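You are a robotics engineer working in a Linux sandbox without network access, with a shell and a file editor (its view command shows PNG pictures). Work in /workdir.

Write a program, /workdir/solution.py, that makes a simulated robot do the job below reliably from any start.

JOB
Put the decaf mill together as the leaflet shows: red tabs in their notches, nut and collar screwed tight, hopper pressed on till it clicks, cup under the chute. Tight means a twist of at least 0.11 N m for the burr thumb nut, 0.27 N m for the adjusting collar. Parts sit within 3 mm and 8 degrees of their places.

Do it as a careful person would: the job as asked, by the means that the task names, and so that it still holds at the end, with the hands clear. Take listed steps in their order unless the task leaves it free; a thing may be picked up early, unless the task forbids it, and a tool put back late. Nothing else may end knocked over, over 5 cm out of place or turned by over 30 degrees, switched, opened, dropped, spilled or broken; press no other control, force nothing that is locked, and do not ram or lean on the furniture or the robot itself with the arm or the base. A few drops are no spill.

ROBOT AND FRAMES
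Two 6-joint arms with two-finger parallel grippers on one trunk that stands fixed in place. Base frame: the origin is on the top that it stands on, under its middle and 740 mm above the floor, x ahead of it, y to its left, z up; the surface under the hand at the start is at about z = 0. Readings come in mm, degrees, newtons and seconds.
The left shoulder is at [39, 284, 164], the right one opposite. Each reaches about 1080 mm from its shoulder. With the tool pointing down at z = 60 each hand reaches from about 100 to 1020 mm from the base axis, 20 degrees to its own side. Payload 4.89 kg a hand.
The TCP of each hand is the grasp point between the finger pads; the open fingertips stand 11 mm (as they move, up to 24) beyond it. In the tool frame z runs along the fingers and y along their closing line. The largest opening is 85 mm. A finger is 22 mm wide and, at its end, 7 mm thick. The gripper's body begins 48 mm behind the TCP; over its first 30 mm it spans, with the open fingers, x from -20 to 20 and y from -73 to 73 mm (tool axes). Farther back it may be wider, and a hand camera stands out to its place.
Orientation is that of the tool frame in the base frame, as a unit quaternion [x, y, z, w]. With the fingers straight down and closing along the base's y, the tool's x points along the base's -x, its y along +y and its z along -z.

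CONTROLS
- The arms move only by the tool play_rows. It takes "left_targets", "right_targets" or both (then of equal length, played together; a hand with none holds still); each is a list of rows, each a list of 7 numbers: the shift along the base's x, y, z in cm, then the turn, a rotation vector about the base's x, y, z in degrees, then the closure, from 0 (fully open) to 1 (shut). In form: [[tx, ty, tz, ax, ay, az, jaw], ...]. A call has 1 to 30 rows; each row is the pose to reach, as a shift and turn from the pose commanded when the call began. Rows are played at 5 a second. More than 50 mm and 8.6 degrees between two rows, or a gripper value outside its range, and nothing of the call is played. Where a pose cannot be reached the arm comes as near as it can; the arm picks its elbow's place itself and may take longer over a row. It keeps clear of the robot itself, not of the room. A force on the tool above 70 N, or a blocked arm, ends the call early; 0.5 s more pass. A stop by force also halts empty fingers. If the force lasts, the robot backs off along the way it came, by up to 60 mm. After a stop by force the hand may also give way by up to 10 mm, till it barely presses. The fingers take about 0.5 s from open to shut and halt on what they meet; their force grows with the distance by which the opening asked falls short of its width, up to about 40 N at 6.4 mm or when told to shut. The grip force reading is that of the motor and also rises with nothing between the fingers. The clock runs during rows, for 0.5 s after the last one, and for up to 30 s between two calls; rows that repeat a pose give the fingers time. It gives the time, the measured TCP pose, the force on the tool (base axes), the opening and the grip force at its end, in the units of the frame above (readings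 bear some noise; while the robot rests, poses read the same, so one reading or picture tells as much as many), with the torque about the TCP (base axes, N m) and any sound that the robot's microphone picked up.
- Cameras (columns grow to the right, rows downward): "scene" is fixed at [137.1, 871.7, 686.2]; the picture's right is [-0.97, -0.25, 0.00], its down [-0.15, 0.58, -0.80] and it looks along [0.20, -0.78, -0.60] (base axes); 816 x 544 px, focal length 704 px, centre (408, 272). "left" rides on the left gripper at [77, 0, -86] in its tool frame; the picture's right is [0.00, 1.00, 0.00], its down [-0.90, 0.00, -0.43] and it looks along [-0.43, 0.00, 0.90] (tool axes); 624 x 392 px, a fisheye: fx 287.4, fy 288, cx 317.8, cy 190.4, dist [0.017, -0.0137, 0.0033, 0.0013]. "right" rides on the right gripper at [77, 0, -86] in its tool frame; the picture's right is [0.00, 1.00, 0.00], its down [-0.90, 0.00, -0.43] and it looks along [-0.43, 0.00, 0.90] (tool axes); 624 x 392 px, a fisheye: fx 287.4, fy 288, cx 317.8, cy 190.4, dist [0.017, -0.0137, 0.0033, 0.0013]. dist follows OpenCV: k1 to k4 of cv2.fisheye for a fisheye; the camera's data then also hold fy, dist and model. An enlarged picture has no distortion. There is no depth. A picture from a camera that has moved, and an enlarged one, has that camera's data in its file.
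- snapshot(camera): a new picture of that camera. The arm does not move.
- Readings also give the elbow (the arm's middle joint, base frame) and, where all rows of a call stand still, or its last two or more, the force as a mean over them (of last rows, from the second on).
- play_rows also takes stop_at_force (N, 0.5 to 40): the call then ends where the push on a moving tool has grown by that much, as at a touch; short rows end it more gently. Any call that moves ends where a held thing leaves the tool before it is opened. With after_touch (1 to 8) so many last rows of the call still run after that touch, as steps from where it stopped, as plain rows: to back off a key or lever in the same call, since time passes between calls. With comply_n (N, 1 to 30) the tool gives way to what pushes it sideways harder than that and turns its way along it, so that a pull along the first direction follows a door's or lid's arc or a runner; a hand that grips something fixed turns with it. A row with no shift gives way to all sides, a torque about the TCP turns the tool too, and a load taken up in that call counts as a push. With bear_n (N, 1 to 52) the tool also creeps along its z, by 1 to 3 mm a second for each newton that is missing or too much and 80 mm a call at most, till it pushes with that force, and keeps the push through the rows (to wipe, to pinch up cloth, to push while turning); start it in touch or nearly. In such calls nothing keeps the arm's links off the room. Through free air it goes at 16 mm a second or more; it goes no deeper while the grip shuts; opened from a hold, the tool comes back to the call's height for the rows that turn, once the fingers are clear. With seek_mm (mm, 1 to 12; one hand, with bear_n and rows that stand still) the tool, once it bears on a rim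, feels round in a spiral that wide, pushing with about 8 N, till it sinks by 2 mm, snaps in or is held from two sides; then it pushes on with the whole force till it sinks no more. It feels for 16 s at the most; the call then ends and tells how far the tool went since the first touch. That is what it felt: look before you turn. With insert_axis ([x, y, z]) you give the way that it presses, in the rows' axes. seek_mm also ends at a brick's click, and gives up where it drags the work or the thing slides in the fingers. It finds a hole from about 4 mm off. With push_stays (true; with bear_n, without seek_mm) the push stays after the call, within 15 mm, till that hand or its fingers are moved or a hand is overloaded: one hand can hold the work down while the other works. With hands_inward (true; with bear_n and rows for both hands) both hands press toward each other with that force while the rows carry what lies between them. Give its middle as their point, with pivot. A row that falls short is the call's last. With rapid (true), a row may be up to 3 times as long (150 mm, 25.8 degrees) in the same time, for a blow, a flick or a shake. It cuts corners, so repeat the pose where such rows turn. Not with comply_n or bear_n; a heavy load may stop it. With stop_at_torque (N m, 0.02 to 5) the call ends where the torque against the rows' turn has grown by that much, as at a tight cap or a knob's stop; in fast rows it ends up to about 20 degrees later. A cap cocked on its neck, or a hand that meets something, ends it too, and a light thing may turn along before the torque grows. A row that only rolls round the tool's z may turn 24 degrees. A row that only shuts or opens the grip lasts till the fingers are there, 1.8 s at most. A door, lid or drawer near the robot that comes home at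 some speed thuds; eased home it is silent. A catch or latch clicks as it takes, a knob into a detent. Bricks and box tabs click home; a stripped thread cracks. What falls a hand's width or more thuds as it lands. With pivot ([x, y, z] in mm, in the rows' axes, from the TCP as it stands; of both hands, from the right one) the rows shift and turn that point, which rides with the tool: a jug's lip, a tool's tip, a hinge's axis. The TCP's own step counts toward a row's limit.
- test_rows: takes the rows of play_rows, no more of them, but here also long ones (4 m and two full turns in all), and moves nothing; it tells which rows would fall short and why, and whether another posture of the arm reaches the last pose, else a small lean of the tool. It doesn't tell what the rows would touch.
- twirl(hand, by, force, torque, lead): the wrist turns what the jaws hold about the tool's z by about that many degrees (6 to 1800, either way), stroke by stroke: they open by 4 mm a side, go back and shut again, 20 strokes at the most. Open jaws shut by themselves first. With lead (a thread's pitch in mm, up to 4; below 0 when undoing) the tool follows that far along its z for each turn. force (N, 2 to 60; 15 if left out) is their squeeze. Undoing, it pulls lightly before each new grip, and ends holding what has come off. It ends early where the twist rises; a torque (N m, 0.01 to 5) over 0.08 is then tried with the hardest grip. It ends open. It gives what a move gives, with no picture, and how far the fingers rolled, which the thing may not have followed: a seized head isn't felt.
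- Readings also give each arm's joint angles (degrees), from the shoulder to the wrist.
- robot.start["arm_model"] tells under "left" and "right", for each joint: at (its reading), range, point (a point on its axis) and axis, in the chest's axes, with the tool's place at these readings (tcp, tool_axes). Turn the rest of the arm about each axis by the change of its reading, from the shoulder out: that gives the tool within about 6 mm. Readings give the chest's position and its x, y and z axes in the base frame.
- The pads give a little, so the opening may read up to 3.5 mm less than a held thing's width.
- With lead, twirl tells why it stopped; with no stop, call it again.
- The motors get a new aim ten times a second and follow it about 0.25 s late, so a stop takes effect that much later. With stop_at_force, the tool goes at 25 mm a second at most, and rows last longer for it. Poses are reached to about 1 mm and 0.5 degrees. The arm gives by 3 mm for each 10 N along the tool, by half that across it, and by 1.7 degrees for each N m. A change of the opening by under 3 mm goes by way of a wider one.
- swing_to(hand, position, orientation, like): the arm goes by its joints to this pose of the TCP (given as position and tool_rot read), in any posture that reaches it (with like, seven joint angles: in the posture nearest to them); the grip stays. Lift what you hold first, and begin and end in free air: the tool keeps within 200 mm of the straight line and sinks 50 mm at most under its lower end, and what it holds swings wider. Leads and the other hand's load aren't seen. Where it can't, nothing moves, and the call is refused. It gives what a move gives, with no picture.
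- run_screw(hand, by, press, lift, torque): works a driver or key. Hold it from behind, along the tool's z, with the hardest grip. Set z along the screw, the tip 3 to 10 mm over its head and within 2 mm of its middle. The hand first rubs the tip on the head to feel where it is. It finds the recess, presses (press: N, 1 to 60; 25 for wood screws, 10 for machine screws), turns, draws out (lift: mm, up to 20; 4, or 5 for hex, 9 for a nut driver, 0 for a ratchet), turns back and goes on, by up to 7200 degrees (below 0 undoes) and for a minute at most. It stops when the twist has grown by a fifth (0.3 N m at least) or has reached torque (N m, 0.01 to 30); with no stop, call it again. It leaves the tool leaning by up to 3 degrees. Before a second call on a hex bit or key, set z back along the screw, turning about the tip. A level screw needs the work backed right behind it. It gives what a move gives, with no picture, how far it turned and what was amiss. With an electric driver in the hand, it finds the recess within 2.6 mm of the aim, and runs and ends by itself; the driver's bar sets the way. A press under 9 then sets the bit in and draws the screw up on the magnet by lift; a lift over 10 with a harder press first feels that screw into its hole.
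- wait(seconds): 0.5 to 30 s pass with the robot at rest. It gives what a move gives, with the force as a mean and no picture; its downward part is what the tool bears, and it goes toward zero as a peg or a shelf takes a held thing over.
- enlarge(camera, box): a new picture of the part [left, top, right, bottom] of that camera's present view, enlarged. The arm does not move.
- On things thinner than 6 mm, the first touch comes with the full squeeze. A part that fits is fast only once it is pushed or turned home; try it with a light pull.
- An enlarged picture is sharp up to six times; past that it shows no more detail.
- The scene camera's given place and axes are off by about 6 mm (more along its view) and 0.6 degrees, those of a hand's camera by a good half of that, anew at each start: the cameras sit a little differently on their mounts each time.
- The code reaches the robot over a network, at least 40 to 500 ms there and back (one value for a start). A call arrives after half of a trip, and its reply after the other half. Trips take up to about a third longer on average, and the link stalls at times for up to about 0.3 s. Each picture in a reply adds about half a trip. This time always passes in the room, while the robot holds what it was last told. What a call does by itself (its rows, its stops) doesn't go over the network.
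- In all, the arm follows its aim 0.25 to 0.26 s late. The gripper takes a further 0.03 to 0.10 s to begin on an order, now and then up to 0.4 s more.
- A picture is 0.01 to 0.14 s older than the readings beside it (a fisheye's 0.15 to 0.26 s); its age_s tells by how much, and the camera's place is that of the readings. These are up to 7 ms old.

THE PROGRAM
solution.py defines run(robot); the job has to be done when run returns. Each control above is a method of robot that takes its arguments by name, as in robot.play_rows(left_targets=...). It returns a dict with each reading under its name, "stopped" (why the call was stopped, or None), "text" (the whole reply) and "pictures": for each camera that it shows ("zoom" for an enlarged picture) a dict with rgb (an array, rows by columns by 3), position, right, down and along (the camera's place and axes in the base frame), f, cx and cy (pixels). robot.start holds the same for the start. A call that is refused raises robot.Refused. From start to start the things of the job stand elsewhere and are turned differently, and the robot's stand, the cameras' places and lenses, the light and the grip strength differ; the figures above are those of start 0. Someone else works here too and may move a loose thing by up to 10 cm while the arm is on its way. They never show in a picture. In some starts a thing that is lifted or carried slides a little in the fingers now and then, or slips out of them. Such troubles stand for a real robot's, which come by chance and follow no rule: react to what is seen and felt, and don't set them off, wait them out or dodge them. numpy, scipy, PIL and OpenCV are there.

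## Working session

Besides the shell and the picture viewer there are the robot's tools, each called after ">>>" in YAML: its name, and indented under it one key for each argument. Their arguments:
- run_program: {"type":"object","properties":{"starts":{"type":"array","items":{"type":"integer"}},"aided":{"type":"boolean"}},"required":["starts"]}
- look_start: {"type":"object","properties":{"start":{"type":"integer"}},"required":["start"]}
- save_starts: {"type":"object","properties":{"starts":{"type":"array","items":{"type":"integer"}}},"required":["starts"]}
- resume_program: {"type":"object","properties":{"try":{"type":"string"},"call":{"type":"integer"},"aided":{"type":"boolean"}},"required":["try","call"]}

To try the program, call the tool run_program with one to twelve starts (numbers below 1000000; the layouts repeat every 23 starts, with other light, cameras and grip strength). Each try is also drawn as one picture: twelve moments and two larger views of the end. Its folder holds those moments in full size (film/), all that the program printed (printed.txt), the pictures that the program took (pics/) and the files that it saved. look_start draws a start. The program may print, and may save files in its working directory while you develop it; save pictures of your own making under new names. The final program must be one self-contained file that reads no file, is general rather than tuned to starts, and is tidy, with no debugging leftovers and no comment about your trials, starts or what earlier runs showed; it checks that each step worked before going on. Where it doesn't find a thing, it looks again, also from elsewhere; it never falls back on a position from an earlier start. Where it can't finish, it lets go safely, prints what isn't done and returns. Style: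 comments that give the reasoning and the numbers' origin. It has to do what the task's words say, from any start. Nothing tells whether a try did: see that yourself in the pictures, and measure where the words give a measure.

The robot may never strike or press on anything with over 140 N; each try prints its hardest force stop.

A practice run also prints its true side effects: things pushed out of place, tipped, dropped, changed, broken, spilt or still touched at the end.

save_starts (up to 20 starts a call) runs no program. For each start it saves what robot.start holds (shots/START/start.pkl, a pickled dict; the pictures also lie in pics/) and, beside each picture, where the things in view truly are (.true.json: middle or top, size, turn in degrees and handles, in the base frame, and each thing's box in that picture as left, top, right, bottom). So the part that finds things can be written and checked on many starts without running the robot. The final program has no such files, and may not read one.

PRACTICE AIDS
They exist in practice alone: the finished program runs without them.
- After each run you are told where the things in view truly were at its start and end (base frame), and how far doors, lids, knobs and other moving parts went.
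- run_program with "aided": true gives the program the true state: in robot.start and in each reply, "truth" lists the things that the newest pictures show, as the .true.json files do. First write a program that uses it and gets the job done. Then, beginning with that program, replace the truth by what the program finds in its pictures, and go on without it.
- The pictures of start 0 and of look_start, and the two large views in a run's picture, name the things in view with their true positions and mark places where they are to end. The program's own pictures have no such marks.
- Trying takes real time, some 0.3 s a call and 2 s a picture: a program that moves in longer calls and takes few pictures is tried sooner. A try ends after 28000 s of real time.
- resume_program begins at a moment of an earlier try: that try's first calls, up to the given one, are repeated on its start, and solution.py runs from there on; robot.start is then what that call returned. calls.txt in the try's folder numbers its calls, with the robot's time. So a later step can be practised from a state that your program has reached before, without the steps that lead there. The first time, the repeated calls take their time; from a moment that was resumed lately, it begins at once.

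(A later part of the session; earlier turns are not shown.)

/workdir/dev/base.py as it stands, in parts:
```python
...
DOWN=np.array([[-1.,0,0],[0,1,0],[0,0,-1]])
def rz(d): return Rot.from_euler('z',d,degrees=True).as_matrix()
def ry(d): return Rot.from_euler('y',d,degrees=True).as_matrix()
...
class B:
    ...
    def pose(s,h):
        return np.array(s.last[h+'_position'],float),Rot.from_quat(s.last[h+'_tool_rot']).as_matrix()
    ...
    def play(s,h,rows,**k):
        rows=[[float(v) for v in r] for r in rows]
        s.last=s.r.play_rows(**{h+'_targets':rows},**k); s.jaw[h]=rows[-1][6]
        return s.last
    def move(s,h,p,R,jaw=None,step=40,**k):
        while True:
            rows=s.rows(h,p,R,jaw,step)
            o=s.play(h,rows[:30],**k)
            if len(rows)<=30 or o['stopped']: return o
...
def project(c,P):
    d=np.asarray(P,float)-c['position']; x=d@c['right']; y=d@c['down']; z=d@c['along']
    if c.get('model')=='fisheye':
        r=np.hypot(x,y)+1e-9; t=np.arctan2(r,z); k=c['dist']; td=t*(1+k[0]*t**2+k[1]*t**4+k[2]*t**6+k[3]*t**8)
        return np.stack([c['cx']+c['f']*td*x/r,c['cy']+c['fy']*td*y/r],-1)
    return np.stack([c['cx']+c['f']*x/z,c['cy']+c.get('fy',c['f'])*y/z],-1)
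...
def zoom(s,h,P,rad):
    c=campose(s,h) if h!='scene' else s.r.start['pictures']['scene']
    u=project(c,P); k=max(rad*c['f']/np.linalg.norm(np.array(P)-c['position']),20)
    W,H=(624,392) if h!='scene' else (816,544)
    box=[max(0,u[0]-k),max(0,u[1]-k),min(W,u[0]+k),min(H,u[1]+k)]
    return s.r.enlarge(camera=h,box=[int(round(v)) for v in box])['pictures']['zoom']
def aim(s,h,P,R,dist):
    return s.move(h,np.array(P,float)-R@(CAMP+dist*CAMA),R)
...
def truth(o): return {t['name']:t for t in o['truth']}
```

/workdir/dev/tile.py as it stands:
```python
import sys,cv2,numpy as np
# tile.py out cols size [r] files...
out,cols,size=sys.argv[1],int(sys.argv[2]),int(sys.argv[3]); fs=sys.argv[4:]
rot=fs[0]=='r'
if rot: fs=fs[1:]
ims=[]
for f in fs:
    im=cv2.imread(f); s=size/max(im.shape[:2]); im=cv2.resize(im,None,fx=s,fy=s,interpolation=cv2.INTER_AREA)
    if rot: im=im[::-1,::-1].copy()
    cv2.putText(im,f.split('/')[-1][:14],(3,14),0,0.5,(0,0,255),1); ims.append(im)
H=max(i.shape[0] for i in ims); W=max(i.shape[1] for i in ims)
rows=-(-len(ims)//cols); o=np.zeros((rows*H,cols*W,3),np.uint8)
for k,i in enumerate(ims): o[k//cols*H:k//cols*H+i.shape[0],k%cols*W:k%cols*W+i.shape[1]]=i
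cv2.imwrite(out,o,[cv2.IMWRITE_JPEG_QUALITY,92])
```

```bash
cd /workdir; head -62 runs/007_start14/printed.txt | cut -c1-150 | grep -v "^right_\|chest"; f=($(ls runs/007_start14/pics/*zoom.png)); echo ${#f[@]}; python3 dev/tile.py view/a.jpg 3 500 r ${f[@]:0:5};  python3 dev/tile.py view/b.jpg 6 300 r ${f[@]:5:27}
```

```text
at 440,160,70 t 3.6 p [442.5, 160.5, 73.4] F [-0.3, -0.5, 0.2] T [0.03, -0.03, 0.01] gap 85.2 0.0 stop None
[0, 0, 0] t 4.5 p [442.8, 160.4, 73.2] F [0.6, -0.4, 0.6] T [0.01, 0.02, 0.01] gap 85.2 0.1 stop None
[0.0, 1.0, 0.0, 0.0]
[0.03, 0, 0] t 5.5 p [442.8, 160.5, 72.4] F [-1.1, -0.4, -0.8] T [0.02, 0.0, -0.02] gap 85.2 0.2 stop None
[0.0, 1.0, 0.0, 0.0]
[0.03, 0, 0] t 6.5 p [442.8, 160.4, 71.5] F [0.1, -0.4, 0.6] T [0.0, 0.02, -0.01] gap 85.2 0.0 stop None
[0.0, 1.0, 0.0, 0.0]
[0, 0.03, 0] t 7.6 p [442.7, 160.4, 71.5] F [0.2, 0.6, -0.7] T [-0.01, 0.01, 0.01] gap 85.2 0.0 stop None
[0.0, 1.0, 0.0, 0.0]
[0, 0, 0.03] t 8.6 p [442.7, 160.4, 71.5] F [0.2, -0.2, 0.1] T [0.02, -0.02, -0.01] gap 85.2 0.2 stop None
[0.0, 1.0, 0.0, 0.0]
[-0.06, -0.03, -0.03] t 9.6 p [442.7, 160.4, 71.5] F [-0.6, 0.3, -0.5] T [-0.01, -0.04, 0.0] gap 85.2 0.1 stop None
[0.0, 1.0, 0.0, 0.0]
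[0, 0, 0] t 10.6 p [442.7, 160.4, 71.5] F [-0.6, 0.6, -0.1] T [0.02, -0.01, 0.01] gap 85.2 0.0 stop None
[0.0, 1.0, 0.0, 0.0]
jaw 0 t 12.8 p [438.4, 161.4, 39.1] F [0.4, -0.6, 0.3] T [0.0, 0.02, -0.03] gap 85.2 0.0 stop None
touch t 17.9 p [439.2, 159.8, 18.8] F [-1.5, 1.0, 1.6] T [-0.07, 0.01, -0.02] gap 85.2 0.1 stop stopped in row 22 (left hand): the force on the tool c
clock: 17.9
left_position: [439.2, 159.8, 18.8]
left_tool_rot: [0.0, 1.0, 0.001, -0.002]
left_force: [-1.5, 1.0, 1.6]
left_torque: [-0.07, 0.01, -0.02]
left_finger_gap: 85.2
left_grip_force: 0.1
left_joint angles: [17.5, 14.5, 0.0, 128.8, 143.1, 90.0, 17.5]
left_elbow: [155.8, 382.1, 574.9]
left joints allow a turn about the tool's z of: [190.0, -150.0]
stopped in row 22 (left hand): the force on the tool changed by as much as was asked; the commanded pose now lies on the row's line, as far along as t
wait t 19.2 p [439.7, 159.1, 18.8] F [0.6, -0.1, 0.2] T [0.01, -0.03, 0.04] gap 85.2 0.0 stop None
jaw 0.2 t 21.9 p [440.4, 160.7, 40.4] F [-0.8, -0.3, -0.2] T [0.03, -0.01, -0.01] gap 68.7 0.0 stop None
touch t 26.4 p [439.4, 160.7, 24.5] F [0.2, -0.2, 1.0] T [-0.01, 0.0, -0.03] gap 68.7 0.6 stop stopped in row 19 (left hand): the force on the tool ch
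wait t 27.8 p [438.6, 161.1, 24.8] F [0.0, 0.7, 0.4] T [0.04, 0.0, -0.04] gap 68.7 0.1 stop None
jaw 0.4 t 30.0 p [440.7, 160.4, 38.8] F [-0.5, -0.5, 0.2] T [-0.01, 0.01, 0.04] gap 51.0 0.0 stop None
touch t 33.4 p [440.6, 159.9, 28.5] F [0.0, 0.6, 0.3] T [-0.01, -0.01, 0.0] gap 51.0 0.0 stop stopped in row 13 (left hand): the force on the tool cha
wait t 34.7 p [440.6, 159.9, 28.5] F [0.0, 0.1, -0.3] T [0.0, -0.01, 0.03] gap 51.0 0.0 stop None
jaw 0.6 t 36.9 p [440.0, 160.9, 39.6] F [-0.2, -0.7, -0.2] T [0.04, -0.02, 0.01] gap 34.3 0.0 stop None
touch t 40.2 p [441.0, 159.4, 30.8] F [0.3, -0.8, -0.1] T [0.04, 0.01, -0.02] gap 34.3 0.1 stop stopped in row 12 (left hand): the force on the tool c
wait t 41.5 p [440.9, 159.4, 30.8] F [0.8, -0.7, 0.3] T [-0.01, -0.01, -0.03] gap 34.3 0.1 stop None
jaw 0.8 t 44.3 p [438.4, 160.4, 40.4] F [0.4, -0.7, -0.6] T [0.03, -0.01, 0.01] gap 17.2 0.1 stop None
touch t 47.0 p [438.3, 161.3, 32.1] F [-0.3, -0.5, 0.0] T [0.0, -0.04, 0.0] gap 17.2 0.0 stop stopped in row 10 (left hand): the force on the tool cha
wait t 48.3 p [438.3, 161.3, 32.1] F [0.3, 0.4, 0.7] T [-0.02, -0.02, 0.01] gap 17.2 0.0 stop None
jaw 1 t 50.6 p [441.0, 159.9, 39.7] F [-0.7, -0.3, 0.5] T [0.0, 0.01, -0.02] gap 0.2 26.8 stop None
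touch t 53.6 p [441.6, 159.1, 32.0] F [-0.1, 0.2, -0.7] T [0.0, -0.02, 0.02] gap 0.2 27.0 stop stopped in row 11 (left hand): the force on the tool ch
wait t 54.8 p [440.8, 158.6, 31.9] F [-0.7, -0.6, 0.7] T [0.01, 0.04, 0.03] gap 0.2 26.7 stop None
[ 9.54791801e-17  1.00015428e+00 -6.39848147e-04] [-1.70974346e-14 -1.10771689e+02 -3.24751126e+01]
obs t 62.4 p [401.0, -37.8, 334.9] F [-0.3, 0.2, 0.0] T [-0.02, -0.01, -0.01] gap 85.0 0.0 stop None
burr thumb nut t 79.3 p [307.6, 102.3, 31.6] F [-0.3, -0.8, 0.4] T [0.0, 0.05, 0.02] gap 31.6 0.1 stop None
shut t 80.7 p [306.6, 102.6, 31.4] F [-0.4, 0.0, -0.1] T [0.0, 0.0, 0.02] gap 18.3 37.0 stop None
shown t 84.8 p [398.9, 80.8, 323.6] F [0.4, -0.9, -0.1] T [0.06, 0.0, 0.0] gap 18.3 36.7 stop None
cone burr t 102.1 p [322.7, 204.0, 35.1] F [-0.3, -0.3, -1.0] T [0.0, -0.03, 0.0] gap 42.4 0.0 stop None
shut t 103.5 p [322.6, 204.0, 35.4] F [1.0, 0.9, 1.6] T [0.01, -0.01, 0.0] gap 27.9 36.9 stop None
shown t 107.9 p [399.2, 79.5, 313.4] F [-0.5, -1.0, -0.9] T [0.02, 0.01, -0.03] gap 27.9 36.6 stop None
32
```

View /workdir/view/a.jpg

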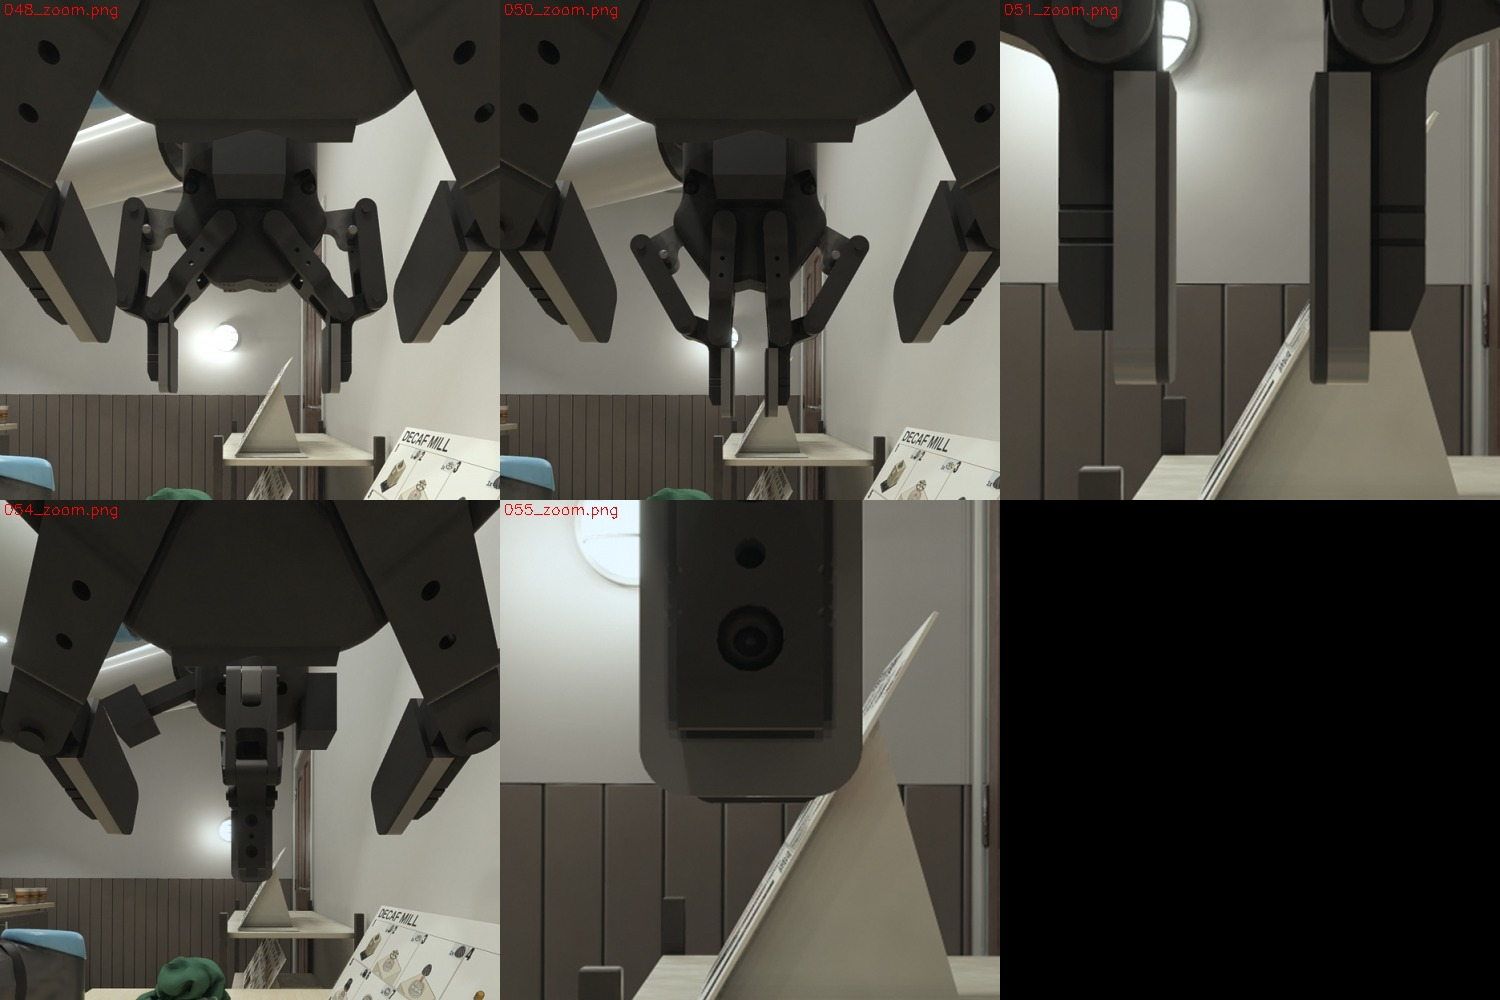

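View /workdir/view/b.jpg

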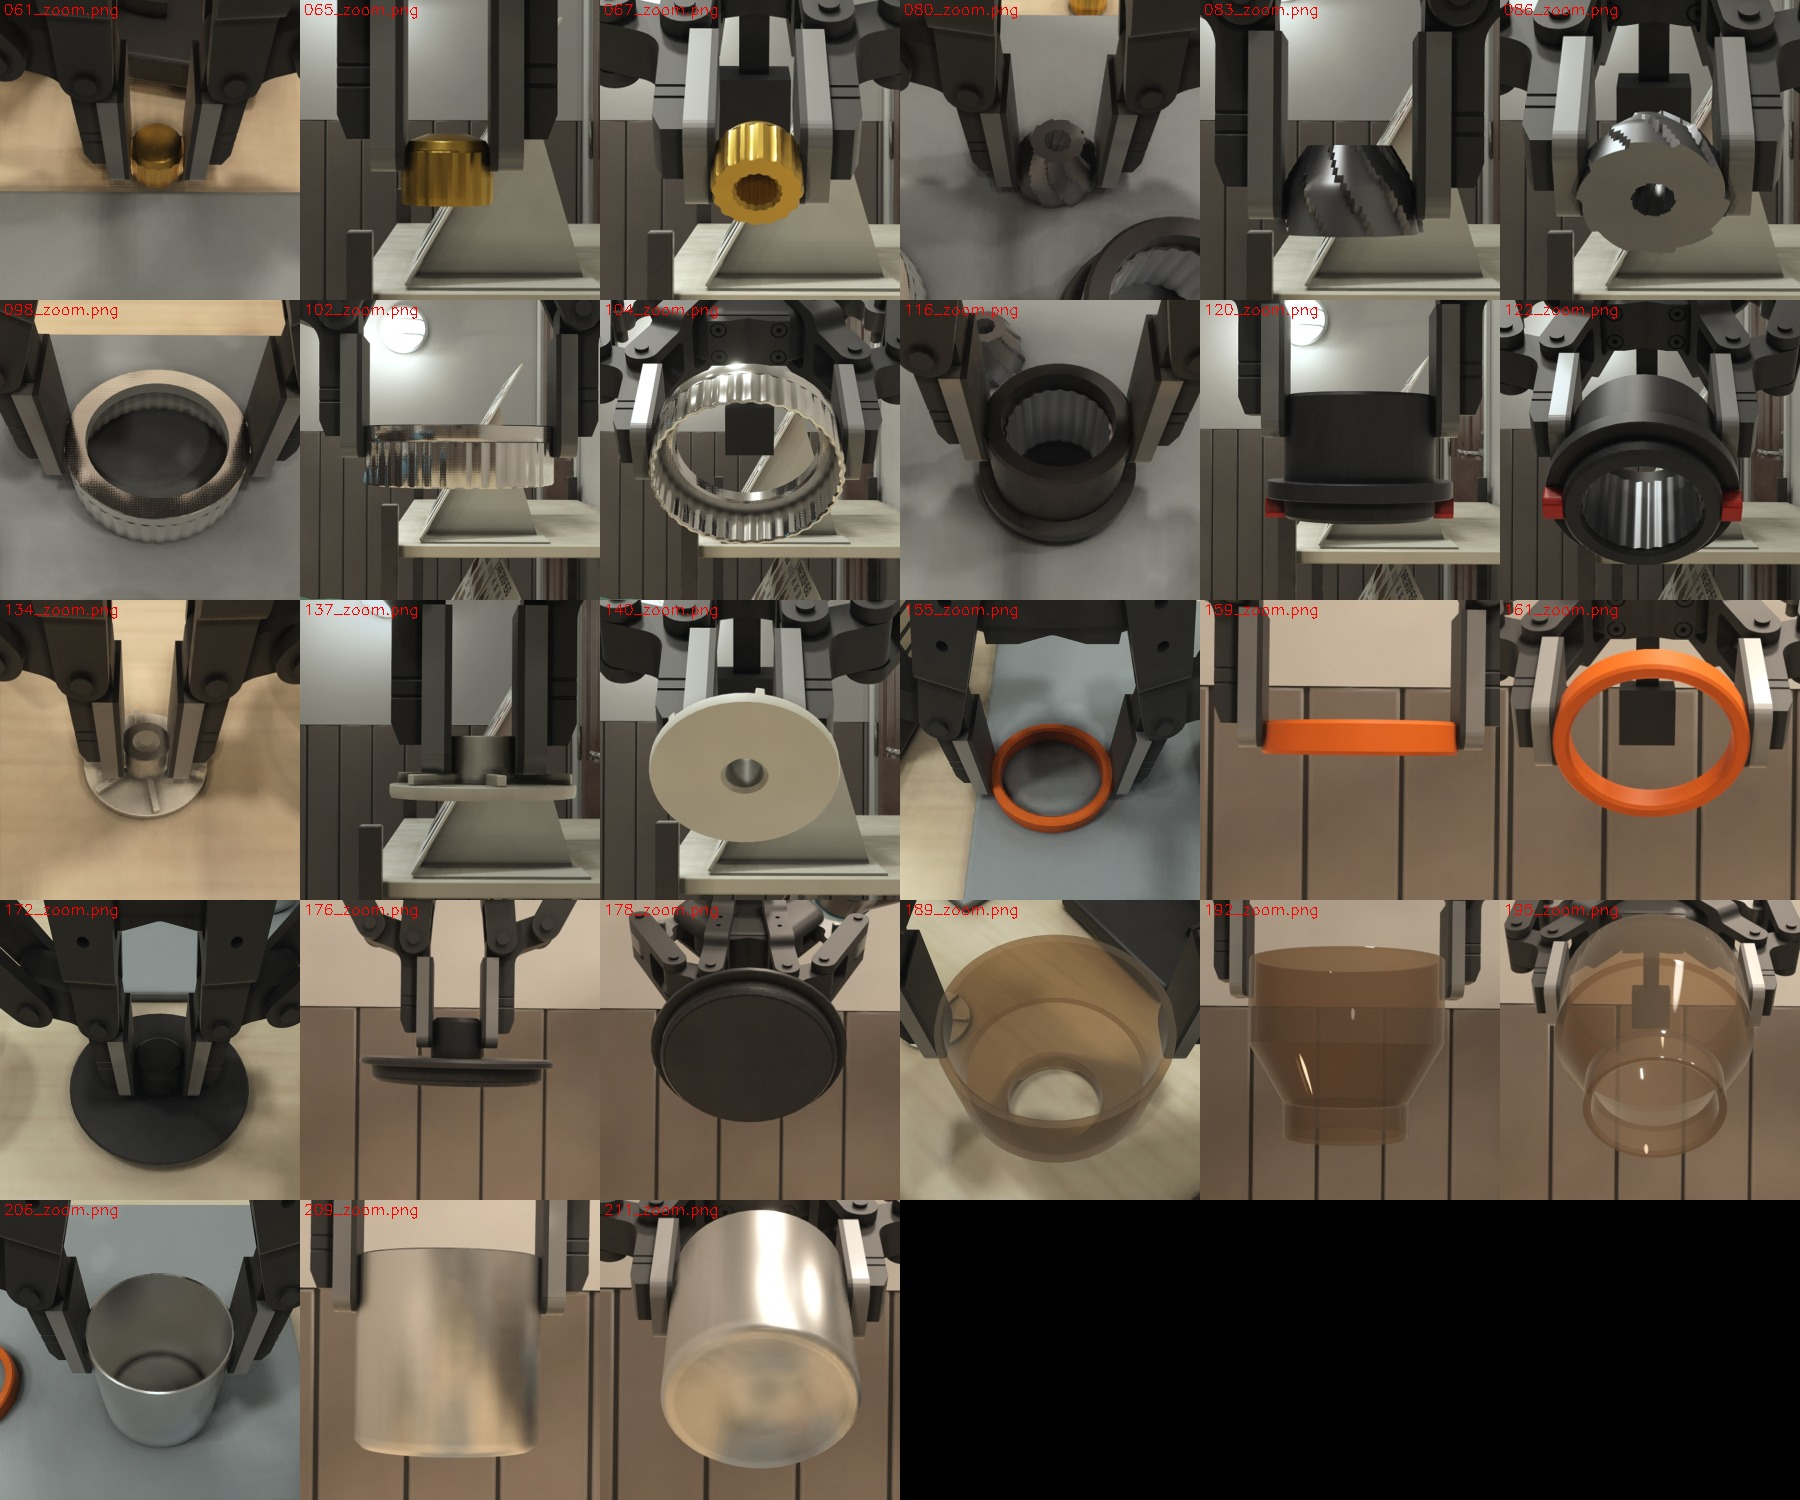

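```bash
cd /workdir; cat >> dev/base.py <<'E'
def loadpic(path):
    c=json.load(open(path[:-4]+'.json'))
    for k in ('position','right','down','along'): c[k]=np.array(c[k],float)
    c['rgb']=cv2.imread(path)[:,:,::-1].copy(); return c
E
cat > dev/prof.py <<'E'
import sys; sys.path.insert(0,'dev')
from base import *
ims=[]
for n,x,y,r,zc in (('065',398.9,80.8,12,300),('083',399.2,79.5,17,298),('102',402.2,81.5,32,303),('120',402,80.4,30,302),('137',406.6,81.9,23,301),('159',399.3,-80.5,29,300),('176',398.3,-81.8,44,299),('192',402.7,-83.2,44,298),('209',401.9,-81.7,33,297)):
    c=loadpic(f'runs/007_start14/pics/{n}_zoom.png'); N=560; s=2*r/N
    U,V=np.meshgrid((np.arange(N)-N/2)*s,(N/2-np.arange(N))*s)
    u=project(c,np.stack([x+U,y+0*U,zc+V],-1)).astype(np.float32)-.5
    im=cv2.remap(c['rgb'],u[...,0],u[...,1],cv2.INTER_LINEAR)[:,:,::-1]
    im=(255*(im/255.)**.55).astype(np.uint8).copy()
    st=5 if r<40 else 10
    for k in range(-50,51,1):
        p=int(round(N/2+k/s)); L=14 if k%5==0 else 6
        cv2.line(im,(p,0),(p,L),(0,0,255),1); cv2.line(im,(0,p),(L,p),(0,0,255),1)
        if k%st==0:
            cv2.putText(im,str(k),(p-8,26),0,.4,(0,0,255)); cv2.putText(im,str(-k),(16,p+4),0,.4,(0,0,255))
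            for j in range(-50,51,st): cv2.circle(im,(p,int(round(N/2+j/s))),1,(0,255,0),-1)
    ims.append(im)
cv2.imwrite('view/a.jpg',np.vstack([np.hstack(ims[i:i+3]) for i in (0,3,6)]),[1,92])
E
python3 dev/prof.py
```

```text
(no output)
```

View /workdir/view/a.jpg

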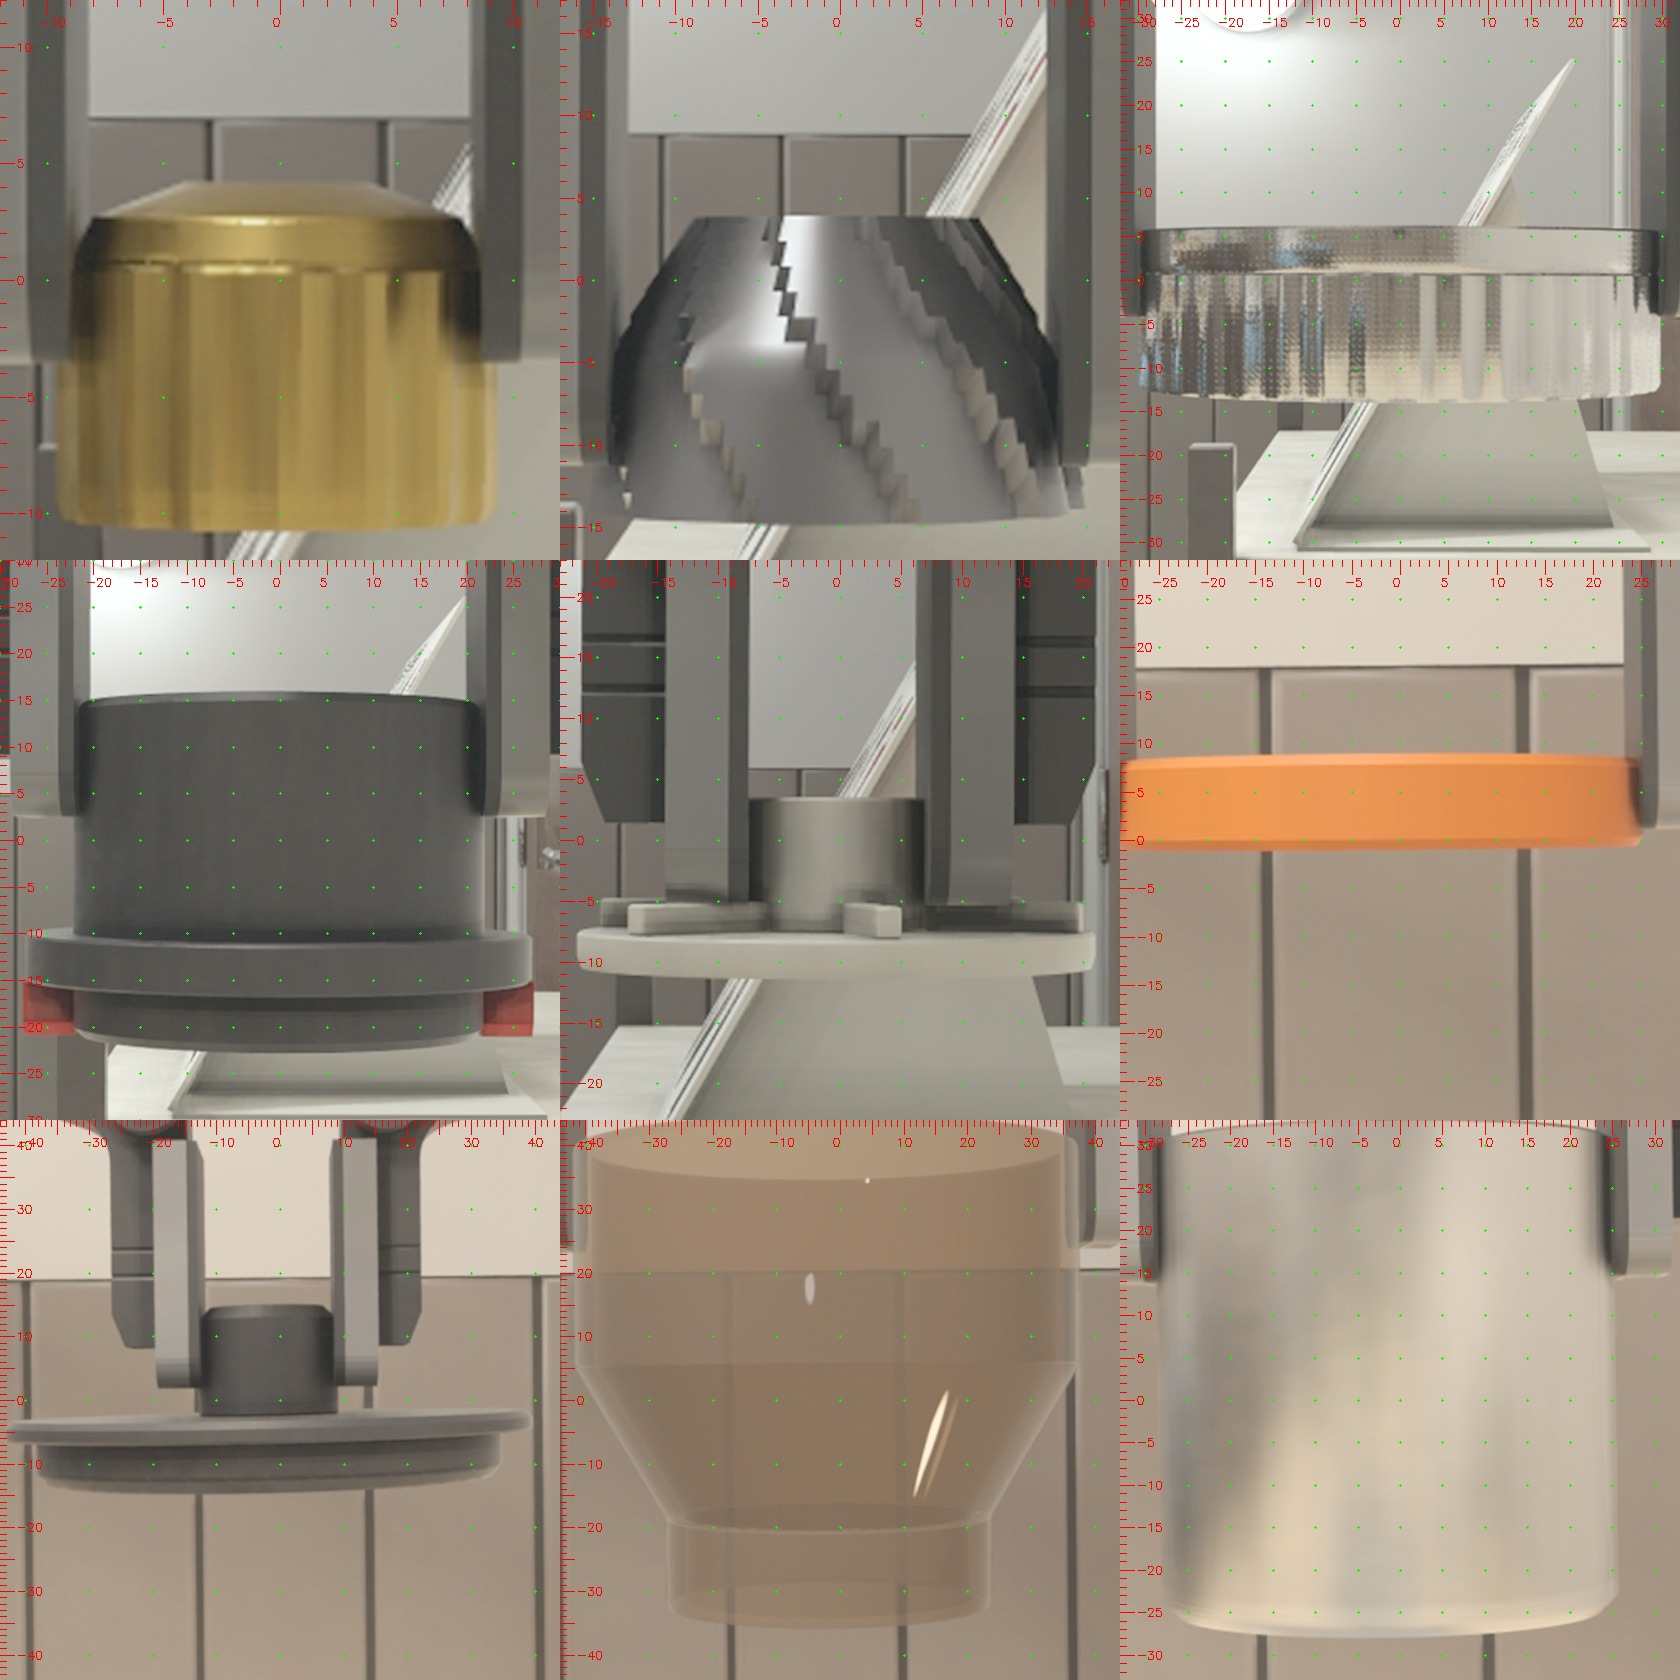

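```bash
cd /workdir
cat > dev/t4.py <<'E'
def run(robot):
    b=B(robot); T=truth(robot.start); h='left'
    cmd=b.pose(h)[0].copy(); rng=np.random.default_rng(0)
    def go(p,n=None,hold=0,**k):
        nonlocal cmd
        d=np.array(p,float)-cmd; n=n or int(max(1,np.ceil(np.linalg.norm(d)/40)))
        rows=[list(d*k/n/10)+[0,0,0,0] for k in range(1,n+1)]; rows+=[rows[-1]]*hold
        b.play(h,rows,**k); cmd=np.array(p,float); return b.pose(h)[0]
    np.set_printoptions(precision=1,suppress=True)
    for i in range(5):
        t=np.array([380,0,230])+rng.uniform(-30,30,3); go(t+[0,50,100]); p=go(t,hold=2); s=f'{p-t}'
        b.last=robot.wait(seconds=1); p=b.pose(h)[0]; s+=f' w{p-t}'
        for j in range(5):
            p=go(cmd+(t-p)); s+=f' {p-t}'
        print(s,'cmd',cmd-t)
        s='   desc'
        for j in range(6):
            t[2]-=2; p=go(cmd-[0,0,2],n=2); s+=f' {p-t}'
        print(s)
    go([380,100,330])
    M=np.array(T['decaf mill']['centre'])+[33,-7,55]
    for h,other in (('left',None),('right','left')):
        if other: b.move(other,[400,350,380],DOWN)
        b.move(h,[380,0,300],DOWN)
        for yaw,pitch,d in ((0,0,210),(0,25,230),(0,-25,220),(90,0,210),(90,-25,230),(-90,0,210),(-90,-25,230),(-150,0,210)):
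            if h=='right': yaw=-yaw
            R=rz(yaw)@ry(pitch)@DOWN
            b.move(h,[380,0,300],R); b.aim(h,M,R,d); b.zoom(h,M,42); b.zoom(h,M-[0,0,20],120)
        b.move(h,[380,0,300],rz(yaw/2)@DOWN)
        C=np.array(T['decaf mill']['centre'])+[-50,10,-30]
        for yaw in (-60,0,60):
            R=rz(yaw)@ry(-20)@DOWN; b.move(h,[250,0,300],R); b.aim(h,C,R,260); b.zoom(h,C,90); b.move(h,[250,0,300],R)
E
cat dev/base.py dev/t4.py > solution.py
```

```text
(no output)
```

>>> run_program:
  starts: [14]
  aided: true

```text
start 14: the program ran to its end; ended at 212 s after 164 calls; force stops 0; side effects: none; picture: runs/008_start14/film.png
truly, at the start (base frame, mm): decaf mill middle [350.0, 0.0, 84.0], turned -102.0 degrees; grounds sweeper middle [141.0, 50.0, 7.0], turned 11.0 degrees; cone burr middle [323.0, 204.0, 17.0], turned 83.0 degrees; ring burr middle [295.0, 263.0, 26.0], turned -176.0 degrees; hopper seal middle [314.0, -130.0, 13.0], turned -35.0 degrees; small hopper lid middle [157.0, -158.0, 14.0], turned 135.0 degrees; grounds cup middle [310.0, -226.0, 36.0], turned 73.0 degrees; burr thumb nut middle [307.0, 101.0, 7.0], turned -101.0 degrees; adjusting collar middle [391.0, 260.0, 17.0], turned -94.0 degrees; small hopper middle [153.0, -36.0, 36.0], turned -94.0 degrees; mill leaflet middle [601.0, 329.0, 133.0], turned -90.0 degrees; mill fittings board middle [340.0, -200.0, 4.0], turned -90.0 degrees; mill parts board middle [340.0, 220.0, 4.0], turned -90.0 degrees
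truly, at the end (base frame, mm): decaf mill middle [350.0, 0.0, 84.0], turned -102.0 degrees; grounds sweeper middle [141.0, 50.0, 7.0], turned 11.0 degrees; cone burr middle [323.0, 204.0, 17.0], turned 83.0 degrees; ring burr middle [295.0, 263.0, 26.0], turned -176.0 degrees; hopper seal middle [314.0, -130.0, 13.0], turned -35.0 degrees; small hopper lid middle [157.0, -158.0, 14.0], turned 135.0 degrees; grounds cup middle [310.0, -226.0, 36.0], turned 73.0 degrees; burr thumb nut middle [307.0, 101.0, 7.0], turned -101.0 degrees; adjusting collar middle [391.0, 260.0, 17.0], turned -94.0 degrees; small hopper middle [153.0, -36.0, 36.0], turned -94.0 degrees; mill leaflet middle [601.0, 329.0, 133.0], turned -90.0 degrees; mill fittings board middle [340.0, -200.0, 4.0], turned -90.0 degrees; mill parts board middle [340.0, 220.0, 4.0], turned -90.0 degrees
[1.8 2.6 2.1] w[1.8 2.7 2.1] [-0.4 -0.5 -0.4] [-0.2 -0.7 -0.2] [-0.5 -0.1 -0.2] [-0.5 -0.1 -0.3] [ 0.9 -0.9 -0.4] cmd [-0.1 -1.4 -1.2]
   desc [ 0.7 -0.8  0.1] [ 0.9 -0.7  0.2] [-0.2 -1.3 -0.5] [ 0.6 -2.3 -1.4] [ 0.4 -2.2 -0.5] [ 1.  -2.1 -0.3]
[-1.   1.4  0.6] w[-1.   1.5  0.5] [ 0.  -0.8 -0.7] [0.4 0.8 0.3] [-0.1 -0.4  0.4] [ 0.  -0.5 -0.8] [-0.1 -0.4 -0.7] cmd [ 0.7 -0.6  0.1]
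   desc [-0.1 -0.5  0.4] [-0.2 -0.7  1.1] [-0.2 -0.5  1.1] [ 0.  -0.7 -0.7] [ 1.2 -1.3  0.6] [ 0.5 -1.6 -0.1]
[-0.6 -2.1  0.7] w[-0.6 -2.   0.7] [0.5 0.9 0.9] [-0.7  0.2 -0.7] [ 0.1 -0.1 -0.9] [-0.1  0.8  0.4] [ 0.1 -0.2  0.2] cmd [ 0.8  0.  -0.3]
   desc [ 0.1 -0.4  0.1] [-0.1  0.   1.3] [1.1 0.3 0.7] [ 0.4  0.  -0.1] [ 0.2 -0.1  0.5] [0.5 0.  1. ]
[-1.  -2.5 -1.2] w[-1.  -2.5 -1.2] [0.3 1.1 0.5] [0.2 1.  0.4] [0.3 1.  0.5] [ 0.6 -0.1 -0.7] [-0.4  0.5 -0.2] cmd [-0.4 -0.7  0.3]
   desc [-0.  -0.7  0.9] [-0.2 -0.7  0.5] [-0.  -0.5  0.9] [-0.  -0.6  1.9] [-0.4 -0.1  1.1] [-0.4 -0.1  0.5]
[ 0.5  2.6 -0.5] w[ 0.6  2.6 -0.5] [-0.4 -1.2  1.1] [0.4 0.1 0.2] [-1.1 -0.4  0.1] [ 0.6 -0.9 -0.1] [0.3 0.3 0. ] cmd [ 0.1 -0.1 -0.9]
   desc [0.1 0.1 0.4] [-0.   0.8 -0.4] [-0.1  0.7 -0.9] [-0.2  0.7  0. ] [0.5 1.  0.6] [ 0.7 -0.1  0.3]
```

```bash
cd /workdir; f=($(ls runs/008_start14/pics/*zoom.png)); echo ${#f[@]}; python3 dev/tile.py view/a.jpg 5 330 ${f[@]:0:19}
```

```text
38
```

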